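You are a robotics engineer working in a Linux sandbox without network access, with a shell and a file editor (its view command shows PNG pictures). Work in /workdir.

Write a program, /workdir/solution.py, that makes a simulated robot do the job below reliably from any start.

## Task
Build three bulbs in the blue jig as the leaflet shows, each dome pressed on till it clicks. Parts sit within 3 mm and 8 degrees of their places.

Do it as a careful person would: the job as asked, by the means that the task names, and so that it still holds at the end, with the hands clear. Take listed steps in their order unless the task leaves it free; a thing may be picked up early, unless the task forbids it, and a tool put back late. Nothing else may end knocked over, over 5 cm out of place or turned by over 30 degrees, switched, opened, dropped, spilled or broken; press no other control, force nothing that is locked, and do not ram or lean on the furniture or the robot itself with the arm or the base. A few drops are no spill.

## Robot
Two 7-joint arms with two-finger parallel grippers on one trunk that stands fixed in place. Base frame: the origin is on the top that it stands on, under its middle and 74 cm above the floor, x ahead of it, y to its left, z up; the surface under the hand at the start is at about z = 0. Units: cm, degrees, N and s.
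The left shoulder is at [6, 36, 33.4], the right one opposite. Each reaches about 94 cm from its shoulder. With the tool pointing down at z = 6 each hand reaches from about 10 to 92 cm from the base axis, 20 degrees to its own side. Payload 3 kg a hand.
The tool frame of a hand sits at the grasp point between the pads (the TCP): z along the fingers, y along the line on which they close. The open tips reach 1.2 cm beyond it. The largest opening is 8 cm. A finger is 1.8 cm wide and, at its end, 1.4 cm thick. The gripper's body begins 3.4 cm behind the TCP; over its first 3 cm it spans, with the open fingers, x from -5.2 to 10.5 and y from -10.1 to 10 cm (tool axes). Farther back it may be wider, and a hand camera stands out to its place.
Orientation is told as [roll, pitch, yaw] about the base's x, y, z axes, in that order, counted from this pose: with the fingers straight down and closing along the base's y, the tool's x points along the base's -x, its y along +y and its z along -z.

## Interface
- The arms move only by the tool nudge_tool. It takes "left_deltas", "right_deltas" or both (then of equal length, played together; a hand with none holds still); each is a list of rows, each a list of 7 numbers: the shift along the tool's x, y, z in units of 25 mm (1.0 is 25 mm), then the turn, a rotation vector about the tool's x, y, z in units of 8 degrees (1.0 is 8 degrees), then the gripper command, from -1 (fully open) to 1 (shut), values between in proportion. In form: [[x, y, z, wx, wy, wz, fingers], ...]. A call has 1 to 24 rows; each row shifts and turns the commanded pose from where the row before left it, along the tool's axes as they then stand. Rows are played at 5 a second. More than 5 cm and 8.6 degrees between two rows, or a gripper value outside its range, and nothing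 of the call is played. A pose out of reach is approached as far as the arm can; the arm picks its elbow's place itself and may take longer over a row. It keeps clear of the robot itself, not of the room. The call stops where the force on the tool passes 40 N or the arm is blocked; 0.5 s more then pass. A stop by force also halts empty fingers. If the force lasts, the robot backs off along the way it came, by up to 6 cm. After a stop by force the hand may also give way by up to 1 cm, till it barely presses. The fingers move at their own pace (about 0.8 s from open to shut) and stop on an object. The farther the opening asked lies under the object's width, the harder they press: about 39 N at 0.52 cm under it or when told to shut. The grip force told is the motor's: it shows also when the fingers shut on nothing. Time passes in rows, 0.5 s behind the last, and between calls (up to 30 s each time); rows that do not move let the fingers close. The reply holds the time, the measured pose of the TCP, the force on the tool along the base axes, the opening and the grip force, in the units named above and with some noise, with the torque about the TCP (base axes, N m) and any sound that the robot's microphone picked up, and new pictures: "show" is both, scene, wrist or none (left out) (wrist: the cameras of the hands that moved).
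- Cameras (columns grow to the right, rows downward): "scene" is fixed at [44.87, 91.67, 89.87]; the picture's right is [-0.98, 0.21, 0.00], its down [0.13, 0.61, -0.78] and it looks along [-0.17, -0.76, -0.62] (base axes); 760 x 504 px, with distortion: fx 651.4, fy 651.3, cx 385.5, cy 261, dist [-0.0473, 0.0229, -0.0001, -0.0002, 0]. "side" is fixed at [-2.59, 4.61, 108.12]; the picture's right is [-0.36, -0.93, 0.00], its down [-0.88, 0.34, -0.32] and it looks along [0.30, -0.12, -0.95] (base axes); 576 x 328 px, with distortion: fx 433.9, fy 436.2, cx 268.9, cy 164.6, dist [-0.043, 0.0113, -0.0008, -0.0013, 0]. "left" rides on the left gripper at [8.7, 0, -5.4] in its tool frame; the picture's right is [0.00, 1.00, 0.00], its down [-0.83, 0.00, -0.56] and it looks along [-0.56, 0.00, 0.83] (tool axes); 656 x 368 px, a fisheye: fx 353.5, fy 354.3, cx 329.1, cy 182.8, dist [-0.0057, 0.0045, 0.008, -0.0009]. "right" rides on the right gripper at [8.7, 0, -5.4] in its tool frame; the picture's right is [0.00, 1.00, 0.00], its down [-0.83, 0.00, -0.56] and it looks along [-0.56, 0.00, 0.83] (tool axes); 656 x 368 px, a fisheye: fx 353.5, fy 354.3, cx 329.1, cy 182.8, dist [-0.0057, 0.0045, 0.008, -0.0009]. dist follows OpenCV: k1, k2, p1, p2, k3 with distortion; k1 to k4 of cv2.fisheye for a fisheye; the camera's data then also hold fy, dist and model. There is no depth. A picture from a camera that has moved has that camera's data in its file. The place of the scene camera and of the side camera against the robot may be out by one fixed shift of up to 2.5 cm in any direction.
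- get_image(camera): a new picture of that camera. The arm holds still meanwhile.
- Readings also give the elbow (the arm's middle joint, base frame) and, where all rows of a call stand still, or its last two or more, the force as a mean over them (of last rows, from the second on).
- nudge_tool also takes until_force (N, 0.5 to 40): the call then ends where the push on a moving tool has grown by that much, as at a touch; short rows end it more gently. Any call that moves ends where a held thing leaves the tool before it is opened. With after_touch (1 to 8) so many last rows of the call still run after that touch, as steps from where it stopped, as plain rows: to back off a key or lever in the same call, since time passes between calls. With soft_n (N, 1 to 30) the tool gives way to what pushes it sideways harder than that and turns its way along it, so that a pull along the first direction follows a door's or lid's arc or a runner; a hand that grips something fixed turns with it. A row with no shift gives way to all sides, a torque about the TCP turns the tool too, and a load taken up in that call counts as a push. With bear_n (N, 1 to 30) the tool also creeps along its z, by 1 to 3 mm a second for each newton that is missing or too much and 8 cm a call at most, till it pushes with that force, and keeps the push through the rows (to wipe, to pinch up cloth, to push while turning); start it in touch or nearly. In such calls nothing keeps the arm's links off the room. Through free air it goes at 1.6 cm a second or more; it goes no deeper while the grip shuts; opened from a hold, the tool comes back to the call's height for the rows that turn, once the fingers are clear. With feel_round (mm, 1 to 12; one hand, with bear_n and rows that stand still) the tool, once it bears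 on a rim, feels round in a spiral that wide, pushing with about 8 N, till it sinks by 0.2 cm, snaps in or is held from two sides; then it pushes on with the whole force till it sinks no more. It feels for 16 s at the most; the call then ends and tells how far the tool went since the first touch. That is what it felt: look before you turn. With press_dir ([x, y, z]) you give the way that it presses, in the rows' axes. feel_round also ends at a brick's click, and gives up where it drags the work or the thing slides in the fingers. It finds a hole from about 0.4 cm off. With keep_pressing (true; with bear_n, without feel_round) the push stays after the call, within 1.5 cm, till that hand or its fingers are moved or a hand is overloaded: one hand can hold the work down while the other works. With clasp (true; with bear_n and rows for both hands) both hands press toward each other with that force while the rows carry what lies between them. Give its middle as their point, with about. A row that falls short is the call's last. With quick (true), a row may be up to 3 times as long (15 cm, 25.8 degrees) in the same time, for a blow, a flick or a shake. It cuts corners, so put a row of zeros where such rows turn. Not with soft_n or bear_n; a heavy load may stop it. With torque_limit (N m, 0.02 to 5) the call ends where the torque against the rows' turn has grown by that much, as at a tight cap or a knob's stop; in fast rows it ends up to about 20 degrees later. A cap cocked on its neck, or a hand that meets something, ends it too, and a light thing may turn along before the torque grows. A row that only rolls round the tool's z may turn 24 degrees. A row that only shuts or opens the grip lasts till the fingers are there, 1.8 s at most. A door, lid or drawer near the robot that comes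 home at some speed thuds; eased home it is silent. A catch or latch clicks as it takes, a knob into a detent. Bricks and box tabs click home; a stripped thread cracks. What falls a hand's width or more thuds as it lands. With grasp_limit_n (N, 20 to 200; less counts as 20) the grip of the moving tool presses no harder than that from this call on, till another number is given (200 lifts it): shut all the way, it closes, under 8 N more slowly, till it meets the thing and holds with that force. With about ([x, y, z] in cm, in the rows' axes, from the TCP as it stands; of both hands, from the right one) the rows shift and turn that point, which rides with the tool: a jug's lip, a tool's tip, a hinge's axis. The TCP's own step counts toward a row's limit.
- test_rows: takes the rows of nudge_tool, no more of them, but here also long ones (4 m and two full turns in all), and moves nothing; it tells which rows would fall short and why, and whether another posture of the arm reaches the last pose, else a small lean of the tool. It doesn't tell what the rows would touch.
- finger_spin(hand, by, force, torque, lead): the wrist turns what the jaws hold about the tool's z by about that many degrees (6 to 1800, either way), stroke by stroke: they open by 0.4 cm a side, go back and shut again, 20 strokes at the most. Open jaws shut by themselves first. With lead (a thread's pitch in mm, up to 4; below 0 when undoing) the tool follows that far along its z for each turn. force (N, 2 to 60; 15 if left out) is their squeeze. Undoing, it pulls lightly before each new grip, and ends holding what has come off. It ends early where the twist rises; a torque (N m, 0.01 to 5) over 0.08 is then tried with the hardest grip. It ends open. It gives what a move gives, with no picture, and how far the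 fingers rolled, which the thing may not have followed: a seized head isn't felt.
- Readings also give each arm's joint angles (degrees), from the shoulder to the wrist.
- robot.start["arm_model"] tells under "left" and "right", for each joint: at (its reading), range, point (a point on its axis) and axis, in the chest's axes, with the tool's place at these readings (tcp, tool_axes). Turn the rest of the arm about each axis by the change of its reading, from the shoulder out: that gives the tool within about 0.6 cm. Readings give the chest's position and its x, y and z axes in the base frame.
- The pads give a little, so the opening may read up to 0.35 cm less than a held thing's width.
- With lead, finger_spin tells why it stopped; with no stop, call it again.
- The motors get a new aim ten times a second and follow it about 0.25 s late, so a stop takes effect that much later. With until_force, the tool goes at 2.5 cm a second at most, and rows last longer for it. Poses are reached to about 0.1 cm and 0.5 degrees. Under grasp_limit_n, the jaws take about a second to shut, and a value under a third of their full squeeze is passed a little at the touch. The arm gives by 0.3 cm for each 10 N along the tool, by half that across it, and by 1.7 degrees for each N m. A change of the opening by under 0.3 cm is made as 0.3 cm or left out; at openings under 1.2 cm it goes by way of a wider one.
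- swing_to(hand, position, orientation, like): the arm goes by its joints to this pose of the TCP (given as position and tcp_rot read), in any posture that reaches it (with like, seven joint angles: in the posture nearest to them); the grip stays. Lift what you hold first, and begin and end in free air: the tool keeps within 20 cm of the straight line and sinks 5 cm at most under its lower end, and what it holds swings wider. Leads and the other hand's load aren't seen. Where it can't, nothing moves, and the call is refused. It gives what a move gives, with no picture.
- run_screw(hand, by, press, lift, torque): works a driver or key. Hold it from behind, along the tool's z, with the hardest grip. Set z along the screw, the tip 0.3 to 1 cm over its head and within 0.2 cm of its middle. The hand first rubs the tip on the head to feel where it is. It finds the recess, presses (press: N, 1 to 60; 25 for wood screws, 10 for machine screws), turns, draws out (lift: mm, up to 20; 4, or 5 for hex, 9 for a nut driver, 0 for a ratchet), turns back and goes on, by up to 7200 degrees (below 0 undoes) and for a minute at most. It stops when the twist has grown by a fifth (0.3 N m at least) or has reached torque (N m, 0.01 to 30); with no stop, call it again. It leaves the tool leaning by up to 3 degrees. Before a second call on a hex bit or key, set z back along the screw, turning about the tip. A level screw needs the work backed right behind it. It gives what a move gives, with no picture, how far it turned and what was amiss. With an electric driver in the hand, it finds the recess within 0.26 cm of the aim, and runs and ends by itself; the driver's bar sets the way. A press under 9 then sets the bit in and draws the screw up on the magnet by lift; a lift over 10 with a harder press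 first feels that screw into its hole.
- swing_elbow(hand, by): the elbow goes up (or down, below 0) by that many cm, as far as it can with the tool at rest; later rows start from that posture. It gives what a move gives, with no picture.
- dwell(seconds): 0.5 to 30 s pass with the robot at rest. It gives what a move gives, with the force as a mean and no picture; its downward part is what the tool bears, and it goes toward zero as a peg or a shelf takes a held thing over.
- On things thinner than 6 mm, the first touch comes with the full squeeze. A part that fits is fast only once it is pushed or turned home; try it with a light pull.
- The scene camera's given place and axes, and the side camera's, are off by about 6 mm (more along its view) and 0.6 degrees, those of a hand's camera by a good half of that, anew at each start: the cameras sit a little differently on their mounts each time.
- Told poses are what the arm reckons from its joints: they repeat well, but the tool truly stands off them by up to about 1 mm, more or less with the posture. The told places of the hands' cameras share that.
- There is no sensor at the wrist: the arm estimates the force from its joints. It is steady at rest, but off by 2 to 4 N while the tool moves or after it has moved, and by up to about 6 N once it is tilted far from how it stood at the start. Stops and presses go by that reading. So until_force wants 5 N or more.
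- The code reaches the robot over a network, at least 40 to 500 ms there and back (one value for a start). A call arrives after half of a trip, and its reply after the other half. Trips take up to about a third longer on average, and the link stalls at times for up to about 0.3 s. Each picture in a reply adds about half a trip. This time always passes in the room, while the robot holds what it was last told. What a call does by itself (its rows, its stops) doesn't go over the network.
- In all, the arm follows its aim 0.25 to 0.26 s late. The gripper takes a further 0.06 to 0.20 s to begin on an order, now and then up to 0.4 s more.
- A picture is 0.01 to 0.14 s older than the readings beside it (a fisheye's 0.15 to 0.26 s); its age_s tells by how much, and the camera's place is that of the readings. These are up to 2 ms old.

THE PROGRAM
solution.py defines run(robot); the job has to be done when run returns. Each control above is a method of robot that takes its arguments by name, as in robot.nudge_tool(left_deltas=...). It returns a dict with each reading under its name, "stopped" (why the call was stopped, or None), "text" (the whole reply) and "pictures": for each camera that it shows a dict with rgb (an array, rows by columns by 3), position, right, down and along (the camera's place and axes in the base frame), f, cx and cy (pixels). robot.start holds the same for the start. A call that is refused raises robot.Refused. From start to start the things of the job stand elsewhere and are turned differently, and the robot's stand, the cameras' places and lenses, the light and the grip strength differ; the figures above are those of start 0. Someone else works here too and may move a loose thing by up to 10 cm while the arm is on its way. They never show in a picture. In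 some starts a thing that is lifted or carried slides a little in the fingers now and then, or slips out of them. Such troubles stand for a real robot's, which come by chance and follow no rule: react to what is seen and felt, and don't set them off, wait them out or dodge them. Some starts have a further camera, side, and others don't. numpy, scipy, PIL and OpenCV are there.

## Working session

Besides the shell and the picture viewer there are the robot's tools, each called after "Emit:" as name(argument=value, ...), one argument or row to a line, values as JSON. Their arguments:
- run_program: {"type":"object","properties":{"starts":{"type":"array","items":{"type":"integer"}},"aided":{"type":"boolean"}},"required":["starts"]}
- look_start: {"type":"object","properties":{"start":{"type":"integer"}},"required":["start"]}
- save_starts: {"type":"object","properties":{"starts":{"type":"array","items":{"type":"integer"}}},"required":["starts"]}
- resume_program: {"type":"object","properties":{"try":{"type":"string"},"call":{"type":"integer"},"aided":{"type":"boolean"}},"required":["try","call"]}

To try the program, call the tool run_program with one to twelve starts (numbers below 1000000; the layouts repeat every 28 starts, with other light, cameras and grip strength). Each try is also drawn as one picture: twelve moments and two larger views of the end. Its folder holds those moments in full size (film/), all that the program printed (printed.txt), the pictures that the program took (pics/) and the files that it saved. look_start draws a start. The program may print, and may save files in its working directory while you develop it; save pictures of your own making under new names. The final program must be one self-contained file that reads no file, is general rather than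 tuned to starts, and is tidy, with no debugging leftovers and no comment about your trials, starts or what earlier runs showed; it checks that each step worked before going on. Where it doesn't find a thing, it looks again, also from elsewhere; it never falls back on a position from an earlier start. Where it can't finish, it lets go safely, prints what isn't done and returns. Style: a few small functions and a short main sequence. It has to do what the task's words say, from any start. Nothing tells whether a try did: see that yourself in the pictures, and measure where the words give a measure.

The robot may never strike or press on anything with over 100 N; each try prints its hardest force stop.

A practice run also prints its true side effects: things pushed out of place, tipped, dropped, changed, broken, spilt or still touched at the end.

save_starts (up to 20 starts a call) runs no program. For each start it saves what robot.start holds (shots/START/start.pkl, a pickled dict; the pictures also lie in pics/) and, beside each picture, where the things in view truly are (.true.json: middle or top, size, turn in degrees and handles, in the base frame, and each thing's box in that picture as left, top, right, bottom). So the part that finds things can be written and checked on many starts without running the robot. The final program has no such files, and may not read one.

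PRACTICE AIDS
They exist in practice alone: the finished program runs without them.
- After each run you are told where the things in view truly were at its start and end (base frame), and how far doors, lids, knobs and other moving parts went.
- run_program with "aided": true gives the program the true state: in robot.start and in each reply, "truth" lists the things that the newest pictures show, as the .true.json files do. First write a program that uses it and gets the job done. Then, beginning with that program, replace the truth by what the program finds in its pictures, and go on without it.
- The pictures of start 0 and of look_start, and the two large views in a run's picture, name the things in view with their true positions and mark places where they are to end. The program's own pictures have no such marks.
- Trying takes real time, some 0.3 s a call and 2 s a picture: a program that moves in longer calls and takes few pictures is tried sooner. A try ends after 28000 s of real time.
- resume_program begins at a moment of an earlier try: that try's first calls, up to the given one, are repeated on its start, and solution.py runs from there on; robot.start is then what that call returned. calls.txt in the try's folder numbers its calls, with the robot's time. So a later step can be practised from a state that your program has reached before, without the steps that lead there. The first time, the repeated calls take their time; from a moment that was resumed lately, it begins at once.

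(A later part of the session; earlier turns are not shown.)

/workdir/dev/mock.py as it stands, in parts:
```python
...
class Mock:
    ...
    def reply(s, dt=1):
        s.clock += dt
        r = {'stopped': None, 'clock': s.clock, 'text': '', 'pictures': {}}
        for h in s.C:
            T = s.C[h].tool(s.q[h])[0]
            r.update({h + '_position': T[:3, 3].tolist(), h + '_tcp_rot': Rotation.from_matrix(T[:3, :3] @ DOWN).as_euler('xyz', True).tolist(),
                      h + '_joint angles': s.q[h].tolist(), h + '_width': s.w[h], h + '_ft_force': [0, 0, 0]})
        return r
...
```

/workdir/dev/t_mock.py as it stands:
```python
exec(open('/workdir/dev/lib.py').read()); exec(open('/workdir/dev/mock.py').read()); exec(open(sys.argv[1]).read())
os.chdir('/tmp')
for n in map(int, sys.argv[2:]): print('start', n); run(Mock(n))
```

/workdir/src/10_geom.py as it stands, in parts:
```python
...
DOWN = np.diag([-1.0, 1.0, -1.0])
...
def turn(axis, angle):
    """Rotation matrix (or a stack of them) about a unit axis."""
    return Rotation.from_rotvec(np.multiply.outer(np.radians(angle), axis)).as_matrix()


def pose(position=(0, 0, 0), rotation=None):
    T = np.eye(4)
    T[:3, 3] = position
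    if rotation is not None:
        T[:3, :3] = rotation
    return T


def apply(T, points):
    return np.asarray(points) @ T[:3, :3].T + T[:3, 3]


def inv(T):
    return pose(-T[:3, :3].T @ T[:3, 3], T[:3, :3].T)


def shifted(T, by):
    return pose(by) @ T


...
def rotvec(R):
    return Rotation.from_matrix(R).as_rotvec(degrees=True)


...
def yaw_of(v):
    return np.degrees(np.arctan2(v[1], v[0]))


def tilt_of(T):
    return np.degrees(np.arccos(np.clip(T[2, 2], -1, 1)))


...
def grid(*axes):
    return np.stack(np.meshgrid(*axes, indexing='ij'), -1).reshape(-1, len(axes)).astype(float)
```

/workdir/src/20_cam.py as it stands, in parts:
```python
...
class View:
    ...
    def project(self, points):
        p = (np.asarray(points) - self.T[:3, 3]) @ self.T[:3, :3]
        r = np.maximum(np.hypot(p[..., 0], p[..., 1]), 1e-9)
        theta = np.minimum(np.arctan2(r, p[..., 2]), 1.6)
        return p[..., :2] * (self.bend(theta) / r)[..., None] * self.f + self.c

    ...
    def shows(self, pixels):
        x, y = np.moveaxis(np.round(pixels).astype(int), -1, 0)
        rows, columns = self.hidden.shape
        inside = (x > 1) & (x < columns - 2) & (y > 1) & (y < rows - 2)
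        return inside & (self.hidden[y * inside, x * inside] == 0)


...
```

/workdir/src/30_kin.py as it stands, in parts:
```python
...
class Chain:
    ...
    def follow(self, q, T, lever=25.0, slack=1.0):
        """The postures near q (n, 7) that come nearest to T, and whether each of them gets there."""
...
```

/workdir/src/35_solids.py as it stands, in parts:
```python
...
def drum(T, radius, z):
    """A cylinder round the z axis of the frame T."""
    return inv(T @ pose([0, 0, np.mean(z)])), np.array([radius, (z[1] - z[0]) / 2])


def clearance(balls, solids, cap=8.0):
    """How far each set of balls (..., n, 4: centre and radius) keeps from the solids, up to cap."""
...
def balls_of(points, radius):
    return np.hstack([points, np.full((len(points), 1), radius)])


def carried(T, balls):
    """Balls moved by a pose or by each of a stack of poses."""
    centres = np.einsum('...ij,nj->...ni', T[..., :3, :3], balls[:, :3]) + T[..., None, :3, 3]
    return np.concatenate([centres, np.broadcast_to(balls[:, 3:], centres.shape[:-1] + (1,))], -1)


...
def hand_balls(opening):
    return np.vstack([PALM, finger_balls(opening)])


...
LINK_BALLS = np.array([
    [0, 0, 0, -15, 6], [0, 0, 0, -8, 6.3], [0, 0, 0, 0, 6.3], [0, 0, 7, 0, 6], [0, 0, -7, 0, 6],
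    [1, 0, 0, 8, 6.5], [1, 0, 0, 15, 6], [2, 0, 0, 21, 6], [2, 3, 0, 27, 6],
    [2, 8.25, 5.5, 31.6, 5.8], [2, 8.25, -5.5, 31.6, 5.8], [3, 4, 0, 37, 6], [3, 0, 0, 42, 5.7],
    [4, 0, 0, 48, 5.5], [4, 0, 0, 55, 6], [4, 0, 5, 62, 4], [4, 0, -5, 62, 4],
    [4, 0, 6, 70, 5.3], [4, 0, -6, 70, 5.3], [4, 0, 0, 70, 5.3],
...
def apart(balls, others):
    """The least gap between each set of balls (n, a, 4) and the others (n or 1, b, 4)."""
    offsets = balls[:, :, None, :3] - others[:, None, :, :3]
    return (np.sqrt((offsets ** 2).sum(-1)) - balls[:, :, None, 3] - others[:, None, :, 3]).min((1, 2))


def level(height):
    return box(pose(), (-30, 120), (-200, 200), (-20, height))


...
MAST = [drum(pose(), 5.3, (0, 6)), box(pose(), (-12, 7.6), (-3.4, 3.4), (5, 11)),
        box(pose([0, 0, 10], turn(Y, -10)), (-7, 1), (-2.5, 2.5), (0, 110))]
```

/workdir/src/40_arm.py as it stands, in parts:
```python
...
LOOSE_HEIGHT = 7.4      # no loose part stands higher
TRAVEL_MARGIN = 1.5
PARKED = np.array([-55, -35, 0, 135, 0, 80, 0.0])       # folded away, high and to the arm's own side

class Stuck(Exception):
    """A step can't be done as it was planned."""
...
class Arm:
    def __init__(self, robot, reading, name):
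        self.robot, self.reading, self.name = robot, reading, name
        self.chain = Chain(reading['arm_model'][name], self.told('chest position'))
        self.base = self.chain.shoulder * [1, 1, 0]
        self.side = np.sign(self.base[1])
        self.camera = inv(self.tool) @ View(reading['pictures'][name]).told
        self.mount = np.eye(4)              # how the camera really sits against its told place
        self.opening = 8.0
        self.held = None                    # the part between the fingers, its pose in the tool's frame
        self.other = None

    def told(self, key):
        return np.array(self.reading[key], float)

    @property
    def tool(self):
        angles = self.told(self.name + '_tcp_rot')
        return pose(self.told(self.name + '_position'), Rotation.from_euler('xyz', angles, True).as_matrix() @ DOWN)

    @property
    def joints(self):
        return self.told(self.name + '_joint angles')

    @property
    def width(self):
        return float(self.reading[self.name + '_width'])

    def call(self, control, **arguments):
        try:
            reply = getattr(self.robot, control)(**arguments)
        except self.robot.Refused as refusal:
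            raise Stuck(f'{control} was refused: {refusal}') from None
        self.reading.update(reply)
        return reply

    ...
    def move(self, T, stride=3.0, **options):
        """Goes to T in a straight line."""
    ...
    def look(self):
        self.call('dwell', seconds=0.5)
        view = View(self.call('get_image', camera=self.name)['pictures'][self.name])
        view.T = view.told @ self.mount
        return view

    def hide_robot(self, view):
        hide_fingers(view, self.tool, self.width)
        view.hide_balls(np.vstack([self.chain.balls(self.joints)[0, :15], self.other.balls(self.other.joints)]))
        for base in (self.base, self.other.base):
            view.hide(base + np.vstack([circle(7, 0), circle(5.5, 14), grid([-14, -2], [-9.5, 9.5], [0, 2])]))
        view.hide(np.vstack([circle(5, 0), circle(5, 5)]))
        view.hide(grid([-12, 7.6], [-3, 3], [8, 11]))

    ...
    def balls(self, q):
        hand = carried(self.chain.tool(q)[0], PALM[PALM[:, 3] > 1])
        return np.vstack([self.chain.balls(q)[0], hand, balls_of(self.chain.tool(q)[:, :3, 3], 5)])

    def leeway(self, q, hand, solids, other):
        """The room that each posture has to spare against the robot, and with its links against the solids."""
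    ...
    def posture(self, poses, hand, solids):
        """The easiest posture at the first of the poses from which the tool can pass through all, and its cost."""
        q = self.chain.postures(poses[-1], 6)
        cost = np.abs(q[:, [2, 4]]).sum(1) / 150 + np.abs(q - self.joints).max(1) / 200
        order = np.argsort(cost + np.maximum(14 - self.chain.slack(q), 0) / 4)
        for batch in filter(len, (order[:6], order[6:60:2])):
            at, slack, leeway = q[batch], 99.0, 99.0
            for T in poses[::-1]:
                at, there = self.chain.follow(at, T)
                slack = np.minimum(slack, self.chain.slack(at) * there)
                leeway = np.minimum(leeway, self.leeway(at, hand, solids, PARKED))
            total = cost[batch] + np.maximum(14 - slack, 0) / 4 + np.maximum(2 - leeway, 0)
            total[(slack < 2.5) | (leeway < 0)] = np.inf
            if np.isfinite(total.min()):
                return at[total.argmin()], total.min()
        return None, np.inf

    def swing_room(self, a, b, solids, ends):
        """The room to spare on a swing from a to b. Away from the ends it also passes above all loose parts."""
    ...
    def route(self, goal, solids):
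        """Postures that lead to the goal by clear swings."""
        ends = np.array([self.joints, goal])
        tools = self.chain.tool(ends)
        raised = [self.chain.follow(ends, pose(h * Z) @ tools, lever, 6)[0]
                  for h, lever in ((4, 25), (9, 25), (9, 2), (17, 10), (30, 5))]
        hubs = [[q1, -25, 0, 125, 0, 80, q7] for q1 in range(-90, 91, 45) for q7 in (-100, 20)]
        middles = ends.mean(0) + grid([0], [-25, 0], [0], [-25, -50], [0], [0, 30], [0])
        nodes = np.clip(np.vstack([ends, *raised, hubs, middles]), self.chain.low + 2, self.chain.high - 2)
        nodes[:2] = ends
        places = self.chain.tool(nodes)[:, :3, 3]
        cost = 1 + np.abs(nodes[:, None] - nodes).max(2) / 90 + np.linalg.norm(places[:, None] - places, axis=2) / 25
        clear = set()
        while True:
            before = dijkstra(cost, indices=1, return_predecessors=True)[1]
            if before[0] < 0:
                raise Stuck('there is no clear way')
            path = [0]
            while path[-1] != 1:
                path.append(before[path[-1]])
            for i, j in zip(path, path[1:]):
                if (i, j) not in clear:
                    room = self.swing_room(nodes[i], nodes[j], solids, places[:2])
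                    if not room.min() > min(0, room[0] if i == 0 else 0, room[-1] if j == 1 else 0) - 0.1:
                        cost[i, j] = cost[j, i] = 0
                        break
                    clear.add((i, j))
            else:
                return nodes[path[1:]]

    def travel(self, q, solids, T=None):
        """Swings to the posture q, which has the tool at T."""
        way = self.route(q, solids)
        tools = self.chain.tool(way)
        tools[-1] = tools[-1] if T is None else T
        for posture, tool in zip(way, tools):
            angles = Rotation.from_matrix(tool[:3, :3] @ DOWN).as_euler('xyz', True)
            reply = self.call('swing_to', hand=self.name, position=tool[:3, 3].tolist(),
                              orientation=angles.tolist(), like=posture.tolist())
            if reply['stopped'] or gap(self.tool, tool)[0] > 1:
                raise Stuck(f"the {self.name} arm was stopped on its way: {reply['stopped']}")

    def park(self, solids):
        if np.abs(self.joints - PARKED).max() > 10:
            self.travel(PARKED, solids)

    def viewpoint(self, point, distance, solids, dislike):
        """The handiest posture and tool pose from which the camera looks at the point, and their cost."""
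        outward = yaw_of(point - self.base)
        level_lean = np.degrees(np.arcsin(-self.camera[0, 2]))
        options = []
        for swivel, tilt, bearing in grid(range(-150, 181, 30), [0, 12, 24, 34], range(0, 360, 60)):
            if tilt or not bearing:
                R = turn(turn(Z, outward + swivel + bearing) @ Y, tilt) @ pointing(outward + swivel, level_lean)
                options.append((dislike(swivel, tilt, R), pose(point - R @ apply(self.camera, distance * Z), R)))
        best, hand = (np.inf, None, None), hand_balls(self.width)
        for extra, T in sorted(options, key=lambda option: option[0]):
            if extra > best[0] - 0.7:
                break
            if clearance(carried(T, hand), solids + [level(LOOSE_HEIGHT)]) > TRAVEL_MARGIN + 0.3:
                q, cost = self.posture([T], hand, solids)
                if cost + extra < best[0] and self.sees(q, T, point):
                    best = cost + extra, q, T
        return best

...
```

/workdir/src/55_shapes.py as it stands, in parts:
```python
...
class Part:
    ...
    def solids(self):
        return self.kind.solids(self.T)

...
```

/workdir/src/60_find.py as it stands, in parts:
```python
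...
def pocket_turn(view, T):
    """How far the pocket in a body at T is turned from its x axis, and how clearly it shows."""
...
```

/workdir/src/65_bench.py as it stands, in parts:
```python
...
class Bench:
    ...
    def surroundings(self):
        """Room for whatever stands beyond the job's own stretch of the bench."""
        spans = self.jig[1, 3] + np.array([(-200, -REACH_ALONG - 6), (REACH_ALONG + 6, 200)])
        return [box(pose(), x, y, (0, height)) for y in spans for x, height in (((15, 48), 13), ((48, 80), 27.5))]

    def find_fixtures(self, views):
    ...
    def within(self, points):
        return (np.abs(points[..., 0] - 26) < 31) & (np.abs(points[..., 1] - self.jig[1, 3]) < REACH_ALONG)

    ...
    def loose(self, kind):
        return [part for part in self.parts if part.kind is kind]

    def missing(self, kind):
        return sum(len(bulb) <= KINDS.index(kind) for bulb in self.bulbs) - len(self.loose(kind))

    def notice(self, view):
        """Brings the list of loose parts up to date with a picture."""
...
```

```bash
cd /workdir && cat > src/75_look.py <<'EOF'
# ---------------------------------------------------------------- looking round

def go(arm, bench, q, T):
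    arm.other.park(bench.solids())
    arm.travel(q, bench.solids(), T)


def from_above(swivel, tilt, R):
    return abs(swivel) / 120 + tilt / 12


def look_at(arms, bench, point, distance, dislike=from_above):
    """A picture of the point by the arm that can take it best, or None."""
    point = np.array(point, float)
    best = np.inf, None, None, None
    for arm in sorted(arms, key=lambda arm: abs(point[1] - arm.base[1]) + 15 * arm.parked):
        if best[0] > 3:
            cost, q, T = arm.viewpoint(point, distance, bench.solids(), dislike)
            best = min(best, (cost + arm.parked, arm, q, T), key=lambda option: option[0])
    _, arm, q, T = best
    if arm is None:
        return None
    go(arm, bench, q, T)
    view = arm.look()
    arm.hide_robot(view)
    return view


def find_jig(arms, bench):
    views = []
    for y, distance in ((-20, 55), (-45, 50), (10, 50), (-20, 42), (40, 50), (-70, 50)):
        views += filter(None, [look_at(arms, bench, [30, y, 0], distance)])
        bench.find_jig(views)
        if bench.jig is not None:
            return
    raise Stuck('the jig was not found')


def calibrate(arm, bench):
    """Learns from pictures of the jig how the hand's camera sits, and where the jig is. Gives the match."""
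    views = []
    for wanted, distance in ((-90, 20), (0, 27), (90, 20)):
        def dislike(swivel, tilt, R):
            return abs(swivel - wanted) / 30 + np.degrees(np.arccos(-R[2, 2])) / 15

        tries = (look_at([arm], bench, apply(bench.jig, 2 * Z), distance + more, dislike) for more in (0, 8, 20))
        views += islice(filter(None, tries), 1)
    views = [view for view in views if view.shows(view.project(apply(bench.jig, grid([-9, 9], [0], [2])))).any()]
    if not views:
        return 0
    mount, jig, match = fit_mount(views, bench.jig)
    if match > 0.6:
        arm.mount, bench.jig = mount, pose(jig[:3, 3] * [1, 1, 0], turn(Z, yaw_of(jig[:3, 0])))
    return match


def survey(arms, bench):
    """Finds the jig, the things round it and the parts."""
    find_jig(arms, bench)
    for arm in sorted(arms, key=lambda arm: -abs(bench.jig[1, 3] - arm.base[1])):
        calibrate(arm, bench)
    points = [(x, bench.jig[1, 3] + y, 0) for x, y in ((18, -36), (40, -36), (40, 0), (18, 0), (18, 40), (40, 40))]
    views = list(filter(None, (look_at(arms, bench, point, 42) for point in points)))
    bench.find_fixtures(views)
    for view in views:
        bench.notice(view)
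    search(arms, bench, KINDS, bench.jig[:3, 3], 36)


def search(arms, bench, kinds, near, distance, dislike=from_above):
    """Looks at what has not been seen, the nearest first, till no part of these kinds is missing."""
    robot = [*MAST[:1], *(drum(pose(arm.base), 9, (0, 9)) for arm in arms)]
    wanted = bench.within(CELLS) & (clearance(balls_of(CELLS.reshape(-1, 3), 0)[:, None], robot + bench.fixed)
                                    > 0).reshape(CELLS.shape[:2])
    remote = np.linalg.norm(CELLS - near, axis=-1)
    for _ in range(14):
        wanted &= ~bench.seen
        need = cv2.GaussianBlur(wanted.astype(np.float32), (0, 0), 7) * wanted
        if need.max() < 0.1 or all(bench.missing(kind) <= 0 for kind in kinds):
            return
        point = CELLS.reshape(-1, 3)[((need > 0.1) * (need + 0.3) / (remote + 15)).argmax()]
        wanted &= np.linalg.norm(CELLS - point, axis=-1) > 7
        view = look_at(arms, bench, point, distance, dislike)
        if view:
            bench.notice(view)


def search_anew(arms, bench, kind, near):
    """Goes over the whole bench for a part that is missing, and then once more from the side."""
    for distance, slant in ((36, 0), (30, 24)):
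        if bench.missing(kind) > 0:
            bench.seen[:] = False
            search(arms, bench, [kind], near, distance, lambda swivel, tilt, R: abs(swivel) / 120 + abs(tilt - slant) / 12)


def inspect(arms, bench, part):
    """Takes a close look at a loose part. Whether it is still there, and known well enough to be picked."""
    def dislike(swivel, tilt, R):
        return abs(swivel) / 120 + (abs(tilt - 24) / 10 if part.kind is DRIVER else tilt / 12 + 3 * (tilt > 20))

    for distance in (21, 26, 33, 42):
        view = look_at(arms, bench, part.middle, distance, dislike)
        if view is None:
            continue
        part.distance = np.inf
        bench.notice(view)
        if part not in bench.parts:
            return False
        if part.kind is BODY and part.upright and np.isfinite(part.distance):
            angle, clarity = pocket_turn(view, part.T)
            part.T, part.aligned = part.T @ pose(rotation=turn(Z, angle)), clarity > 0.015
        if np.isfinite(part.distance) and (part.aligned or not part.upright):
            return True
    bench.parts.remove(part)
    return False
EOF
python3 - <<'EOF'
p='/workdir/src/40_arm.py'; s=open(p).read()
s=s.replace('''    def park(self, solids):
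        if np.abs(self.joints - PARKED).max() > 10:
''','''    @property
    def parked(self):
        return bool(np.abs(self.joints - PARKED).max() < 10)

    def park(self, solids):
        if not self.parked:
''')
open(p,'w').write(s)
EOF
cat > dev/log.py <<'EOF'


# ======== dev logging
import pickle, time, traceback, builtins
np.set_printoptions(precision=2, suppress=True, linewidth=220)
_LOG = open('log.txt', 'w'); _ST = {'clock': 0, 'truth': None, 'n': 0, 'calls': 0, 'tag': []}; _T0 = time.time()
def log(*a): builtins.print('%4d %6.1f' % (_ST['calls'], _ST['clock']), '  ' * len(_ST['tag']), *a, file=_LOG, flush=True)
def fmt(a):
    if isinstance(a, Part): return '<%s %s yaw%.0f tilt%.1f m%.2f d%.0f>' % (a.kind.name, a.T[:3, 3], yaw_of(a.T[:3, 0]), tilt_of(a.T), a.match, a.distance)
    if isinstance(a, Kind): return a.name
    if isinstance(a, Arm): return a.name
    if isinstance(a, Plan): return '<plan %s %s cost%.1f sock%s goal%s g%s>' % (a.arm.name, fmt(a.part), a.cost, a.socket, a.goal[:3, 3], rotvec(a.grasp.tool[:3, :3] @ DOWN).round())
    if isinstance(a, np.ndarray) and a.shape == (4, 4): return 'T%s%s' % (a[:3, 3], rotvec(a[:3, :3] if a[2, 2] > 0 else a[:3, :3] @ DOWN).round(1))
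    if isinstance(a, (View, Bench)) or callable(a): return ''
    if isinstance(a, (list, tuple)): return '' if a and isinstance(a[0], (Arm, View)) else '[' + ' '.join(fmt(x) for x in a) + ']'
    if isinstance(a, float): return '%.2f' % a
    return str(a)
def _wrap(name, enter):
    f = globals().get(name)
    if f is None: return
    def g(*a, **k):
        if enter: log(name, *[fmt(x) for x in a])
        _ST['tag'].append(name); t = time.process_time()
        try: r = f(*a, **k)
        except Stuck as e: log('STUCK', e); raise
        finally: _ST['tag'].pop()
        if r is not None or not enter: log('=' if enter else name + ' =', fmt(r), '(%.1fs)' % (time.process_time() - t) if time.process_time() - t > 3 else '')
        return r
    globals()[name] = g
for _n in 'find_jig calibrate search inspect pick set_down insert press_home check_seat recover lower_in seat_driver'.split(): _wrap(_n, True)
for _n in 'fit_mount pocket_turn choose_plan measure_held measure_seat refit'.split(): _wrap(_n, False)
_call = Arm.call
def _c(self, control, **a):
    _ST['calls'] += 1
    r = _call(self, control, **a); _ST['clock'] = r.get('clock', 0)
    if r.get('stopped') or r.get('heard'): log('!', control, self.name, r.get('stopped'), r.get('heard'), self.tool[:3, 3], 'w', self.width, r.get(self.name + '_ft_force'))
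    if control == 'get_image':
        _ST['n'] += 1; tr = r.get('truth'); tr = tr['things'] if isinstance(tr, dict) else tr
        pickle.dump(dict(pic=r['pictures'][self.name], p=self.tool[:3, 3], R=self.tool[:3, :3], arm=self.name, w=self.width, truth=tr, q=self.joints, qo=self.other.joints,
                         mount=self.mount, tag='/'.join(_ST['tag']), held=self.held and (self.held.kind.name, self.held.T)), open('v%03d.pkl' % _ST['n'], 'wb'))
        note = ''
        if tr and self.held:
            t = min(tr, key=lambda t: np.linalg.norm(np.array(t['centre']) - self.tool[:3, 3]))
            note = 'TRUE %s in tool %s tilt %s yaw %s' % (t['name'], apply(inv(self.tool), t['centre']), t['tilt'], t['yaw'])
        log('pic', _ST['n'], self.name, fmt(self.tool), 'w', self.width, note)
    return r
Arm.call = _c
_run = run
def run(robot):
    try: _run(robot)
    except Exception: log(traceback.format_exc()); raise
    finally: log('real', time.time() - _T0, 'cpu', time.process_time())
EOF
cat > dev/e12.py <<'EOF'
def run(robot):
    reading=dict(robot.start)
    arms=L,R=Arm(robot,reading,'left'),Arm(robot,reading,'right'); L.other,R.other=R,L
    bench=Bench()
    for a in arms: a.move(shifted(a.tool,max(36-a.tool[2,3],0)*Z))
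    for a in arms: a.park(bench.solids())
    survey(arms,bench)
    for p in bench.parts: log(fmt(p))
    pickle.dump(dict(jig=bench.jig,tray=bench.tray,fixed=bench.fixed,screens=bench.screens,seen=bench.seen,parts=[(p.kind.name,p.T,p.match,p.distance) for p in bench.parts],mounts=[a.mount for a in arms]),open('bench.pkl','wb'))
    print(bench.jig[:2,3],[len(bench.loose(k)) for k in KINDS],len(bench.fixed),bench.tray is not None)
EOF
cat > /tmp/m12.py <<'EOF'
exec(open('/workdir/dev/log.py').read().replace("_run = run","_run = None").replace("open('log.txt'","open('/tmp/log.txt'"))
def fj(self,views): self.jig=pose([29.2,JY,0],turn(Z,-90)); self.fixed=[level(LOOSE_HEIGHT), self.fixed[1], *self.surroundings()]
Bench.find_jig=fj
fit_mount=lambda v,j:(np.eye(4),j,1.0)
exec(open('/workdir/dev/e12.py').read())
_r=run
def run(robot):
    global JY
    for JY in (-53,-36,-13,15): t=time.time(); _r(robot); print(time.time()-t,robot.clock)
EOF
python3 dev/t_mock.py /tmp/m12.py 0; grep pic /tmp/log.txt | head -60
```

```text
start 0
   7   10.6    pic 1 right T[ 33.47 -17.66  45.75][-10.1  33.2  32.7] w 8.0 Traceback (most recent call last):
  File "/workdir/dev/t_mock.py", line 3, in <module>
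    for n in map(int, sys.argv[2:]): print('start', n); run(Mock(n))
                                                        ~~~^^^^^^^^^
  File "<string>", line 9, in run
  File "<string>", line 7, in run
  File "/workdir/src/75_look.py", line 61, in survey
    calibrate(arm, bench)
    ~~~~~~~~~^^^^^^^^^^^^
  File "<string>", line 24, in g
  File "/workdir/src/75_look.py", line 47, in calibrate
    views += islice(filter(None, tries), 1)
  File "/workdir/src/75_look.py", line 46, in <genexpr>
    tries = (look_at([arm], bench, apply(bench.jig, 2 * Z), distance + more, dislike) for more in (0, 8, 20))
             ~~~~~~~^^^^^^^^^^^^^^^^^^^^^^^^^^^^^^^^^^^^^^^^^^^^^^^^^^^^^^^^^^^^^^^^^
  File "/workdir/src/75_look.py", line 23, in look_at
    go(arm, bench, q, T)
    ~~^^^^^^^^^^^^^^^^^^
  File "/workdir/src/75_look.py", line 5, in go
    arm.travel(q, bench.solids(), T)
    ~~~~~~~~~~^^^^^^^^^^^^^^^^^^^^^^
  File "/workdir/src/40_arm.py", line 180, in travel
    way = self.route(q, solids)
  File "/workdir/src/40_arm.py", line 164, in route
    raise Stuck('there is no clear way')
Stuck: there is no clear way
```

```bash
cd /workdir && cat > /tmp/dbg.py <<'EOF'
exec(open('/workdir/dev/lib.py').read()); exec(open('/workdir/dev/mock.py').read())
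robot=Mock(0); reading=dict(robot.start)
arms=L,R=Arm(robot,reading,'left'),Arm(robot,reading,'right'); L.other,R.other=R,L
bench=Bench()
for a in arms: a.move(shifted(a.tool,max(36-a.tool[2,3],0)*Z))
for a in arms: a.park(bench.solids())
bench.jig=pose([29.2,-53,0],turn(Z,-90)); bench.fixed=[level(LOOSE_HEIGHT), bench.fixed[1], *bench.surroundings()]
for wanted,distance in ((-90,20),(0,27),(90,20)):
  for more in (0,8,20):
    t=time.time()
    c,q,T=L.viewpoint(apply(bench.jig,2*Z),distance+more,bench.solids(),lambda swivel,tilt,R: abs(swivel - wanted) / 30 + np.degrees(np.arccos(-R[2, 2])) / 15)
    print(wanted,more,c,q,None if T is None else T[:3,3],time.time()-t)
    if q is not None:
        try: print(L.route(q,bench.solids()))
        except Stuck:
            hand=hand_balls(8)
            for mid in ([-90,-25,0,125,0,80,20],[-90,10,0,80,0,80,20],[-70,10,0,80,0,80,20]):
                qq=np.linspace(mid,q,12); print(mid,L.swing_room(np.array(mid),q,bench.solids(),np.array([T[:3,3]]*2))[::5],L.leeway(qq,hand,bench.solids(),R.joints))
EOF
python3 /tmp/dbg.py
```

```text
-90 0 14.604533373236247 [  53.09   68.65   30.43   64.86  -32.88   13.64 -167.  ] [ 29.58 -47.45  12.15] 0.13912534713745117
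[-90, -25, 0, 125, 0, 80, 20] [-inf -inf -inf -inf -inf -inf -inf -inf -inf -inf -inf -inf -inf -inf -inf -inf -inf -inf -inf -inf -inf -inf -inf -inf -inf -inf] [ 6.    6.    6.    6.    6.   -2.08 -6.72 -6.37 -1.01 -2.2  -7.25  0.42]
[-90, 10, 0, 80, 0, 80, 20] [-inf -inf -inf -inf -inf -inf -inf -inf -inf -inf -inf -inf -inf -inf -inf -inf -inf -inf -inf -inf -inf -inf -inf -inf -inf -inf] [  6.     6.     6.     6.    -1.15  -9.77 -13.51 -11.99  -5.34  -4.3   -8.56   0.42]
[-70, 10, 0, 80, 0, 80, 20] [-inf -inf -inf -inf -inf -inf -inf -inf -inf -inf -inf -inf -inf -inf -inf -inf -inf -inf -inf -inf -inf -inf -inf -inf -inf -inf] [  6.     6.     6.     0.85  -7.46 -12.08 -12.62  -9.02  -1.54  -4.3   -8.56   0.42]
-90 8 9.735011989082464 [ 77.3   66.22 -25.56  43.13  58.24  71.95  25.  ] [ 30.53 -43.48  18.68] 0.16562128067016602
[[ 45.   -25.     0.   125.     0.    80.    20.  ]
 [ 75.82  62.75 -26.72  36.83  56.52  78.9   30.81]
 [ 77.3   66.22 -25.56  43.13  58.24  71.95  25.  ]]
-90 20 3.914860870977148 [  55.88   39.02   14.32   81.15  -12.1    28.52 -113.  ] [ 37.66 -39.67  28.77] 0.04319572448730469
[[  45.    -25.      0.    125.      0.     80.   -100.  ]
 [  55.88   39.02   14.32   81.15  -12.1    28.52 -113.  ]]
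0 0 inf None None 0.25092411041259766
0 8 6.2964442705891415 [40.47 54.33 42.94 67.82 -2.8  56.72 43.  ] [ 29.54 -39.69  24.48] 0.0674588680267334
[[ 45.   -25.     0.   125.     0.    80.    20.  ]
 [ 40.47  54.33  42.94  67.82  -2.8   56.72  43.  ]]
0 20 4.951691748157411 [28.18 36.36 50.02 85.41  4.29 57.83 43.  ] [ 27.85 -33.19  34.43] 0.0443570613861084
[[  0.   -25.     0.   125.     0.    80.    20.  ]
 [ 28.18  36.36  50.02  85.41   4.29  57.83  43.  ]]
90 0 8.604533373236249 [  53.09   68.65   30.43   64.86  -32.88   13.64 -167.  ] [ 29.58 -47.45  12.15] 0.09289860725402832
[-90, -25, 0, 125, 0, 80, 20] [-inf -inf -inf -inf -inf -inf -inf -inf -inf -inf -inf -inf -inf -inf -inf -inf -inf -inf -inf -inf -inf -inf -inf -inf -inf -inf] [ 6.    6.    6.    6.    6.   -2.08 -6.72 -6.37 -1.01 -2.2  -7.25  0.42]
[-90, 10, 0, 80, 0, 80, 20] [-inf -inf -inf -inf -inf -inf -inf -inf -inf -inf -inf -inf -inf -inf -inf -inf -inf -inf -inf -inf -inf -inf -inf -inf -inf -inf] [  6.     6.     6.     6.    -1.15  -9.77 -13.51 -11.99  -5.34  -4.3   -8.56   0.42]
[-70, 10, 0, 80, 0, 80, 20] [-inf -inf -inf -inf -inf -inf -inf -inf -inf -inf -inf -inf -inf -inf -inf -inf -inf -inf -inf -inf -inf -inf -inf -inf -inf -inf] [  6.     6.     6.     0.85  -7.46 -12.08 -12.62  -9.02  -1.54  -4.3   -8.56   0.42]
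90 8 5.735011989082464 [ 77.3   66.22 -25.56  43.13  58.24  71.95  25.  ] [ 30.53 -43.48  18.68] 0.07830190658569336
[[ 45.   -25.     0.   125.     0.    80.    20.  ]
 [ 75.82  62.75 -26.72  36.83  56.52  78.9   30.81]
 [ 77.3   66.22 -25.56  43.13  58.24  71.95  25.  ]]
90 20 4.582827998999351 [ 44.25  51.27  39.46  64.67   6.09  47.09 103.  ] [ 30.47 -43.81  31.66] 0.05292057991027832
[[ 45.   -25.     0.   125.     0.    80.    20.  ]
 [ 44.25  51.27  39.46  64.67   6.09  47.09 103.  ]]
```

```bash
cd /workdir && python3 - <<'EOF'
p='/workdir/src/40_arm.py'; s=open(p).read()
s=s.replace("PARKED = np.array([-55, -35, 0, 135, 0, 80, 0.0])","PARKED = np.array([-85, -35, 0, 135, 0, 80, 0.0])")
s=s.replace('''        self.other = None
''','''        self.other = None
        self.failed = []                    # postures that the arm didn't get to
''')
s=s.replace('''        order = np.argsort(cost + np.maximum(14''','''        for failed in self.failed:
            cost += 6 * (np.abs(q - failed).max(1) < 30)
        order = np.argsort(cost + np.maximum(14''')
s=s.replace('''        raised = [self.chain.follow(ends, pose(h * Z) @ tools, lever, 6)[0]
                  for h, lever in ((4, 25), (9, 25), (9, 2), (17, 10), (30, 5))]
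''','''        raised = [self.chain.follow(ends, pose(shift) @ tools, lever, 6)[0] for shift, lever in (
            (4 * Z, 25), (9 * Z, 25), (9 * Z, 2), (17 * Z, 10), (30 * Z, 5), ([10, 0, 10], 10), ([-10, 0, 10], 10),
            ([8, 20 * self.side, 14], 5), ([5, -20 * self.side, 14], 5))]
''')
s=s.replace('''        way = self.route(q, solids)
        tools''','''        self.failed.append(q)
        way = self.route(q, solids)
        tools''')
s=s.replace('''                raise Stuck(f"the {self.name} arm was stopped on its way: {reply['stopped']}")
''','''                if self.held and not self.holds:
                    self.failed.pop()
                raise Stuck(f"the {self.name} arm was stopped on its way: {reply['stopped']}")
        self.failed.pop()
''')
s=s.replace('''    def call(self, control''','''    @property
    def holds(self):
        return self.held is not None and self.width > 0.6 * self.held.kind.width

    def call(self, control''')
s=s.replace("best, hand = (np.inf, None, None), hand_balls(self.width)","best, hand = (8.0, None, None), hand_balls(self.width)")
open(p,'w').write(s)
p='/workdir/src/75_look.py'; s=open(p).read()
s=s.replace('''    best = np.inf, None, None, None
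    for arm in sorted(arms, key=lambda arm: abs(point[1] - arm.base[1]) + 15 * arm.parked):
        if best[0] > 3:
            cost, q, T = arm.viewpoint(point, distance, bench.solids(), dislike)
            best = min(best, (cost + arm.parked, arm, q, T), key=lambda option: option[0])
    _, arm, q, T = best
    if arm is None:
        return None
    go(arm, bench, q, T)
    view = arm.look()
    arm.hide_robot(view)
    return view
''','''    options = [(*arm.viewpoint(point, distance, bench.solids(), dislike), arm) for arm in arms]
    for _, q, T, arm in sorted(options, key=lambda option: option[0] + option[3].parked):
        if q is not None:
            try:
                go(arm, bench, q, T)
            except Stuck:
                continue
            view = arm.look()
            arm.hide_robot(view)
            return view
    return None
''')
open(p,'w').write(s)
EOF
sed -i 's/^Bench.find_jig=fj/Bench.find_jig=fj; Bench.notice=lambda s,v:None; search=lambda *a:None/' /tmp/m12.py
python3 dev/t_mock.py /tmp/m12.py 0 | grep -v pic; grep -E "pic|STUCK" /tmp/log.txt | cut -c1-90
```

```text
start 0
[ 29.2 -53. ] [0, 0, 0, 0] 9 True
7.600888252258301 80.09047395190409
[ 29.2 -36. ] [0, 0, 0, 0] 9 True
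7.3122031688690186 127.5510499573899
[ 29.2 -13. ] [0, 0, 0, 0] 9 True
3.586275100708008 208.6944539789977
[29.2 15. ] [0, 0, 0, 0] 9 True
3.5602500438690186 272.3244538244068
   9   15.2    pic 1 right T[ 33.47 -17.66  45.75][-10.1  33.2  32.7] w 8.0 
  16   27.8    pic 2 left T[ 37.66 -39.69  28.78][-18.9  45.  166.8] w 8.0 
  19   30.3    pic 3 left T[ 35.67 -41.65  24.63][-18.9  45.  166.8] w 8.0 
  24   38.3    pic 4 left T[ 30.52 -43.48  18.68][-25.8  20.3 -23.6] w 8.0 
  31   51.3    pic 5 right T[ 31.25 -56.87  12.67][  13.2   34.8 -128.9] w 8.0 
  35   56.4    pic 6 right T[ 29.53 -53.24  20.23][  7.   21.5 -35.7] w 8.0 
  38   59.4    pic 7 right T[ 30.3  -51.5   13.38][-10.4  20.6  53.1] w 8.0 
  42   64.7  pic 8 right T[ 18.94 -93.08  32.75][ 23.   28.8 -74.8] w 8.0 
  45   67.6  pic 9 right T[ 38.09 -92.73  32.75][  34.9   21.3 -113.2] w 8.0 
  48   70.6  pic 10 right T[ 43.75 -54.86  32.75][  7.9  33.6 -25.7] w 8.0 
  51   73.8  pic 11 right T[ 20.43 -56.41  32.75][ 16.3  31.6 -53.1] w 8.0 
  54   77.6  pic 12 right T[19.93 -9.28 32.75][-18.6  30.8  60.5] w 8.0 
  57   80.1  pic 13 right T[ 43.46 -10.64  32.75][-10.2  33.2  33. ] w 8.0 
  65   92.2    pic 14 right T[ 33.47 -17.66  45.75][-10.1  33.2  32.7] w 8.0 
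  73  106.3    pic 15 left T[ 30.82 -29.15  19.92][   0.3    0.2 -102.1] w 8.0 
  76  108.2    pic 16 left T[ 30.7  -29.69  19.09][   0.3    0.2 -102.1] w 8.0 
  79  112.0  pic 17 left T[ 36.47 -33.76  32.79][-43.1  13.5 139.8] w 8.0 
  84  121.7  pic 18 right T[ 22.19 -35.99  32.75][-0.  34.3  0. ] w 8.0 
  87  125.0  pic 19 right T[21.04  6.88 32.75][-12.9  32.6  42. ] w 8.0 
  90  127.6  pic 20 right T[42.7   7.2  32.75][-14.8  32.1  48.1] w 8.0 
  98  140.1    pic 21 right T[ 33.47 -17.66  45.75][-10.1  33.2  32.7] w 8.0 
 105  152.6    pic 22 left T[ 29.78 -12.89  13.56][  13.9    3.1 -154.1] w 8.0 
 108  156.0    pic 23 left T[26.55 -7.08 19.09][  0.2   0.3 -64.6] w 8.0 
 111  159.7    pic 24 left T[ 26.81 -13.98  13.28][-0.1  0.3 25.4] w 8.0 
 119  174.0    pic 25 right T[ 27.41 -11.2   13.25][  0.1   0.2 -45.2] w 8.0 
 122  177.4    pic 26 right T[ 29.49 -12.71  20.23][-8.7 21.1 44.2] w 8.0 
 125  180.8    pic 27 right T[30.65 -8.87 12.67][-16.2  34.8 137.1] w 8.0 
 129  187.3  pic 28 right T[ 20.85 -52.07  32.75][ 14.1  32.3 -45.8] w 8.0 
 132  190.3  pic 29 right T[ 43.92 -50.49  32.75][  6.2  33.9 -20.3] w 8.0 
 135  193.1  pic 30 right T[ 43.46 -10.64  32.75][-10.2  33.2  33. ] w 8.0 
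 138  195.9  pic 31 right T[19.93 -9.28 32.75][-18.6  30.8  60.5] w 8.0 
 143  206.0  pic 32 left T[21.43 24.62 32.79][ 11.   33.1 -35.7] w 8.0 
 146  208.7  pic 33 left T[44.08 26.08 32.79][  4.4  34.1 -14.4] w 8.0 
 153  219.4    pic 34 right T[ 33.47 -17.66  45.75][-10.1  33.2  32.7] w 8.0 
 156  223.2    pic 35 right T[26.89 16.05 13.25][  0.1   0.3 -24.5] w 8.0 
 159  226.9    pic 36 right T[26.52  9.13 19.06][-0.1  0.2 65.5] w 8.0 
 162  230.4    pic 37 right T[29.69 14.77 13.52][-13.9   3.  155. ] w 8.0 
 170  245.3    pic 38 left T[30.96 10.84 12.66][  15.3   34.8 -134.6] w 8.0 
 174  250.8    pic 39 left T[29.58 14.84 20.27][  8.2  21.3 -41.6] w 8.0 
 177  254.0    pic 40 left T[27.37 13.17 13.29][-0.1  0.3 47.9] w 8.0 
 180  257.1  pic 41 left T[ 22.05 -20.    32.8 ][-3.6 34.2 11.5] w 8.0 
 183  260.1  pic 42 left T[ 44.17 -20.79  32.8 ][-0.2 34.3  0.8] w 8.0 
 186  263.2  pic 43 left T[43.64 12.93 32.79][  9.5  33.4 -30.7] w 8.0 
 189  265.8  pic 44 left T[20.21 11.45 32.79][ 18.   31.1 -58.3] w 8.0 
 192  269.7  pic 45 left T[20.11 58.61 32.79][-17.3  31.3  55.9] w 8.0 
 195  272.3  pic 46 left T[43.58 57.17 32.79][-8.7 33.6 28.3] w 8.0 
```

```bash
cd /workdir && cat >> dev/log.py <<'EOF'
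_route = Arm.route
def _r2(self, goal, solids):
    try: return _route(self, goal, solids)
    except Stuck: log('NO ROUTE', self.name, self.joints, goal, self.chain.tool(np.array([self.joints, goal]))[:, :3, 3].ravel()); raise
Arm.route = _r2
EOF
sed -i 's/for JY in (-53,-36,-13,15)/for JY in (-36,)/' /tmp/m12.py; python3 dev/t_mock.py /tmp/m12.py 0 >/dev/null; cat /tmp/log.txt | cut -c1-200
```

```text
   5   10.0  find_jig  
   9   15.2    pic 1 right T[ 33.47 -17.66  45.75][-10.1  33.2  32.7] w 8.0 
   9   15.2  calibrate left 
  11   19.8    NO ROUTE left [-85. -35.   0. 135.   0.  80.   0.] [-149.69  -76.6  -106.46   70.44  -71.76   79.75  -35.  ] [  9.19  72.53  44.78  31.03 -34.18  13.28]
  17   29.3    pic 2 left T[ 30.82 -29.15  19.92][   0.3    0.2 -102.1] w 8.0 
  20   31.2    pic 3 left T[ 30.7  -29.69  19.09][   0.3    0.2 -102.1] w 8.0 
  20   31.2    NO ROUTE left [ 61.99  35.68   9.17  88.55  -6.59  56.56 -29.  ] [68.16 38.56 -0.09 97.97 46.   34.29 43.  ] [ 30.7  -29.69  19.09  29.75 -31.53  12.67]
  20   31.2    NO ROUTE left [ 61.99  35.68   9.17  88.55  -6.59  56.56 -29.  ] [ 39.13  27.06  35.16 120.03  23.22  12.26  55.  ] [ 30.7  -29.69  19.09  25.08 -27.31  18.68]
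  20   31.2    NO ROUTE left [ 61.99  35.68   9.17  88.55  -6.59  56.56 -29.  ] [40.13 27.12 30.27 90.55 18.4  59.99 73.  ] [ 30.7  -29.69  19.09  28.34 -30.26  32.53]
  20   31.2  = 1.00 
  20   31.2  calibrate right 
  20   31.2    NO ROUTE left [ 61.99  35.68   9.17  88.55  -6.59  56.56 -29.  ] [-85. -35.   0. 135.   0.  80.   0.] [ 30.7  -29.69  19.09   9.19  72.53  44.78]
  20   31.2    NO ROUTE left [ 61.99  35.68   9.17  88.55  -6.59  56.56 -29.  ] [-85. -35.   0. 135.   0.  80.   0.] [ 30.7  -29.69  19.09   9.19  72.53  44.78]
  20   31.2    NO ROUTE left [ 61.99  35.68   9.17  88.55  -6.59  56.56 -29.  ] [-85. -35.   0. 135.   0.  80.   0.] [ 30.7  -29.69  19.09   9.19  72.53  44.78]
  20   31.2    NO ROUTE left [ 61.99  35.68   9.17  88.55  -6.59  56.56 -29.  ] [-85. -35.   0. 135.   0.  80.   0.] [ 30.7  -29.69  19.09   9.19  72.53  44.78]
  20   31.2    NO ROUTE left [ 61.99  35.68   9.17  88.55  -6.59  56.56 -29.  ] [-85. -35.   0. 135.   0.  80.   0.] [ 30.7  -29.69  19.09   9.19  72.53  44.78]
  20   31.2    NO ROUTE left [ 61.99  35.68   9.17  88.55  -6.59  56.56 -29.  ] [-85. -35.   0. 135.   0.  80.   0.] [ 30.7  -29.69  19.09   9.19  72.53  44.78]
  20   31.2    NO ROUTE left [ 61.99  35.68   9.17  88.55  -6.59  56.56 -29.  ] [-85. -35.   0. 135.   0.  80.   0.] [ 30.7  -29.69  19.09   9.19  72.53  44.78]
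  20   31.2    NO ROUTE left [ 61.99  35.68   9.17  88.55  -6.59  56.56 -29.  ] [-85. -35.   0. 135.   0.  80.   0.] [ 30.7  -29.69  19.09   9.19  72.53  44.78]
  20   31.2    NO ROUTE left [ 61.99  35.68   9.17  88.55  -6.59  56.56 -29.  ] [-85. -35.   0. 135.   0.  80.   0.] [ 30.7  -29.69  19.09   9.19  72.53  44.78]
  20   31.2  = 0 
  20   31.2  NO ROUTE left [ 61.99  35.68   9.17  88.55  -6.59  56.56 -29.  ] [-85. -35.   0. 135.   0.  80.   0.] [ 30.7  -29.69  19.09   9.19  72.53  44.78]
  20   31.2  NO ROUTE left [ 61.99  35.68   9.17  88.55  -6.59  56.56 -29.  ] [-85. -35.   0. 135.   0.  80.   0.] [ 30.7  -29.69  19.09   9.19  72.53  44.78]
  20   31.2  NO ROUTE left [ 61.99  35.68   9.17  88.55  -6.59  56.56 -29.  ] [-85. -35.   0. 135.   0.  80.   0.] [ 30.7  -29.69  19.09   9.19  72.53  44.78]
  23   35.0  pic 4 left T[ 36.47 -33.76  32.79][-43.1  13.5 139.8] w 8.0 
  28   44.7  pic 5 right T[ 22.19 -35.99  32.75][-0.  34.3  0. ] w 8.0 
  31   48.0  pic 6 right T[21.04  6.88 32.75][-12.9  32.6  42. ] w 8.0 
  34   50.6  pic 7 right T[42.7   7.2  32.75][-14.8  32.1  48.1] w 8.0 
```

```bash
cd /workdir && python3 - <<'EOF'
s=open('/tmp/dbg.py').read()
s=s[:s.index("for wanted")].replace("-53","-36")
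s+='''
q=np.array([ 61.99,35.68,9.17,88.55,-6.59,56.56,-29. ]); L.reading['left_joint angles']=q
hand=hand_balls(8); S=bench.solids()
b=L.chain.follow(q,pose(9*Z)@L.chain.tool(q),25,6)[0][0]; print(b)
qq=np.linspace(q,b,6)
links=L.chain.balls(qq); fore=np.concatenate([links[:, LINK_BALLS[:, 0] >= 4], carried(L.chain.tool(qq), hand)], 1); bulky=fore[:, fore[0, :, 3] > 1]
print(clearance(links[:,7:],S)-2, clearance(fore,[drum(pose(a.base),10.3,(-5,19)) for a in arms]), apart(np.concatenate([links[:, 5:13], bulky], 1), R.balls(R.joints)[None]) - 4.5)
print(L.swing_room(q,b,S,L.chain.tool(np.array([q,b]))[:,:3,3])); print(R.balls(R.joints)[:13])
'''
exec(s)
EOF
```

```text
[ 61.75  30.4    9.82  83.47  -5.56  66.86 -29.67]
[6. 6. 6. 6. 6. 6.] [6.89 8.   8.   8.   8.   8.  ] [ 0.32  0.05 -0.39 -0.57 -0.48 -0.53]
[ 0.32  0.25 -0.08 -0.35 -0.52 -0.58 -0.53 -0.53 -0.53]
[[  5.99 -36.01  18.4    6.  ]
 [  5.99 -36.01  25.4    6.3 ]
 [  5.99 -36.01  33.4    6.3 ]
 [ 12.96 -35.4   33.4    6.  ]
 [ -0.98 -36.62  33.4    6.  ]
 [  5.59 -31.44  39.95   6.5 ]
 [  5.24 -27.44  45.69   6.  ]
 [  4.94 -24.01  50.6    6.  ]
 [  4.85 -23.03  57.24   6.  ]
 [ 10.48 -24.21  64.02   5.8 ]
 [ -0.48 -25.17  64.02   5.8 ]
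 [  5.53 -30.72  67.26   6.  ]
 [  6.02 -36.32  70.33   5.7 ]]
```

```bash
cd /workdir && sed -i 's/PARKED = np.array(\[-85, -35, 0, 135, 0, 80, 0.0\])/PARKED = np.array([-80, -10, 0, 105, 0, 65, 0.0])/' src/40_arm.py && python3 - <<'EOF'
s=open('/tmp/dbg.py').read()
exec(s[:s.index("for wanted")]); print(R.tool, R.balls(R.joints)[[9,13,19]])
EOF
sed -i 's/for JY in (-36,)/for JY in (-53,-43,-36,-25,-13,0,15)/' /tmp/m12.py; python3 dev/t_mock.py /tmp/m12.py 0 | grep -v pic; grep -c pic /tmp/log.txt; grep -v pic /tmp/log.txt | grep ROUTE | cut -c1-200
```

```text
[[ -0.16   0.98   0.06  15.88]
 [  0.93   0.17  -0.34 -92.11]
 [ -0.34  -0.    -0.94  54.38]
 [  0.     0.     0.     1.  ]] [[ 11.86 -37.65  65.95   5.8 ]
 [  9.41 -55.4   72.74   5.5 ]
 [ 13.22 -76.99  70.82   5.3 ]]
start 0
[ 29.2 -53. ] [0, 0, 0, 0] 9 True
6.747969388961792 82.35740866215295
[ 29.2 -43. ] [0, 0, 0, 0] 9 True
6.07223105430603 162.8639479395969
[ 29.2 -36. ] [0, 0, 0, 0] 9 True
7.868610858917236 247.60890141360485
[ 29.2 -25. ] [0, 0, 0, 0] 9 True
3.907355785369873 332.8686068136385
[ 29.2 -13. ] [0, 0, 0, 0] 9 True
3.468672752380371 415.20369949681
[29.2  0. ] [0, 0, 0, 0] 9 True
3.5097546577453613 491.3260970463349
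[29.2 15. ] [0, 0, 0, 0] 9 True
3.336198091506958 555.0652480929294
91
  20   31.0    NO ROUTE left [  49.73   46.61   25.48   77.57  -30.28   28.45 -101.  ] [  53.09   68.65   30.43   64.86  -32.88   13.64 -167.  ] [ 35.67 -41.65  24.63  29.57 -47.46  12.15]
  69   98.5    NO ROUTE left [-80.   -11.25   0.   100.91   0.    70.34  -0.  ] [  55.12   49.28   18.54   89.04  -18.23   15.35 -137.  ] [ 15.65  90.77  58.04  30.47 -38.94  12.76]
 127  179.4    NO ROUTE left [-80.   -11.25   0.   100.91   0.    70.34  -0.  ] [-149.69  -76.6  -106.46   70.44  -71.76   79.75  -35.  ] [ 15.65  90.77  58.04  31.03 -34.18  13.28]
 127  179.4    NO ROUTE left [-80.   -11.25   0.   100.91   0.    70.34  -0.  ] [ 60.92  34.27  10.09  89.7   -6.96  56.89 -29.  ] [ 15.65  90.77  58.04  30.82 -29.15  19.92]
 131  186.1    NO ROUTE left [ 73.83  44.44 -10.19  55.52  -3.2   79.51 -95.  ] [ 30.43  49.17  52.52  86.37 -41.44  65.59 -11.  ] [ 37.53 -33.48  31.83  30.7  -29.69  19.08]
```

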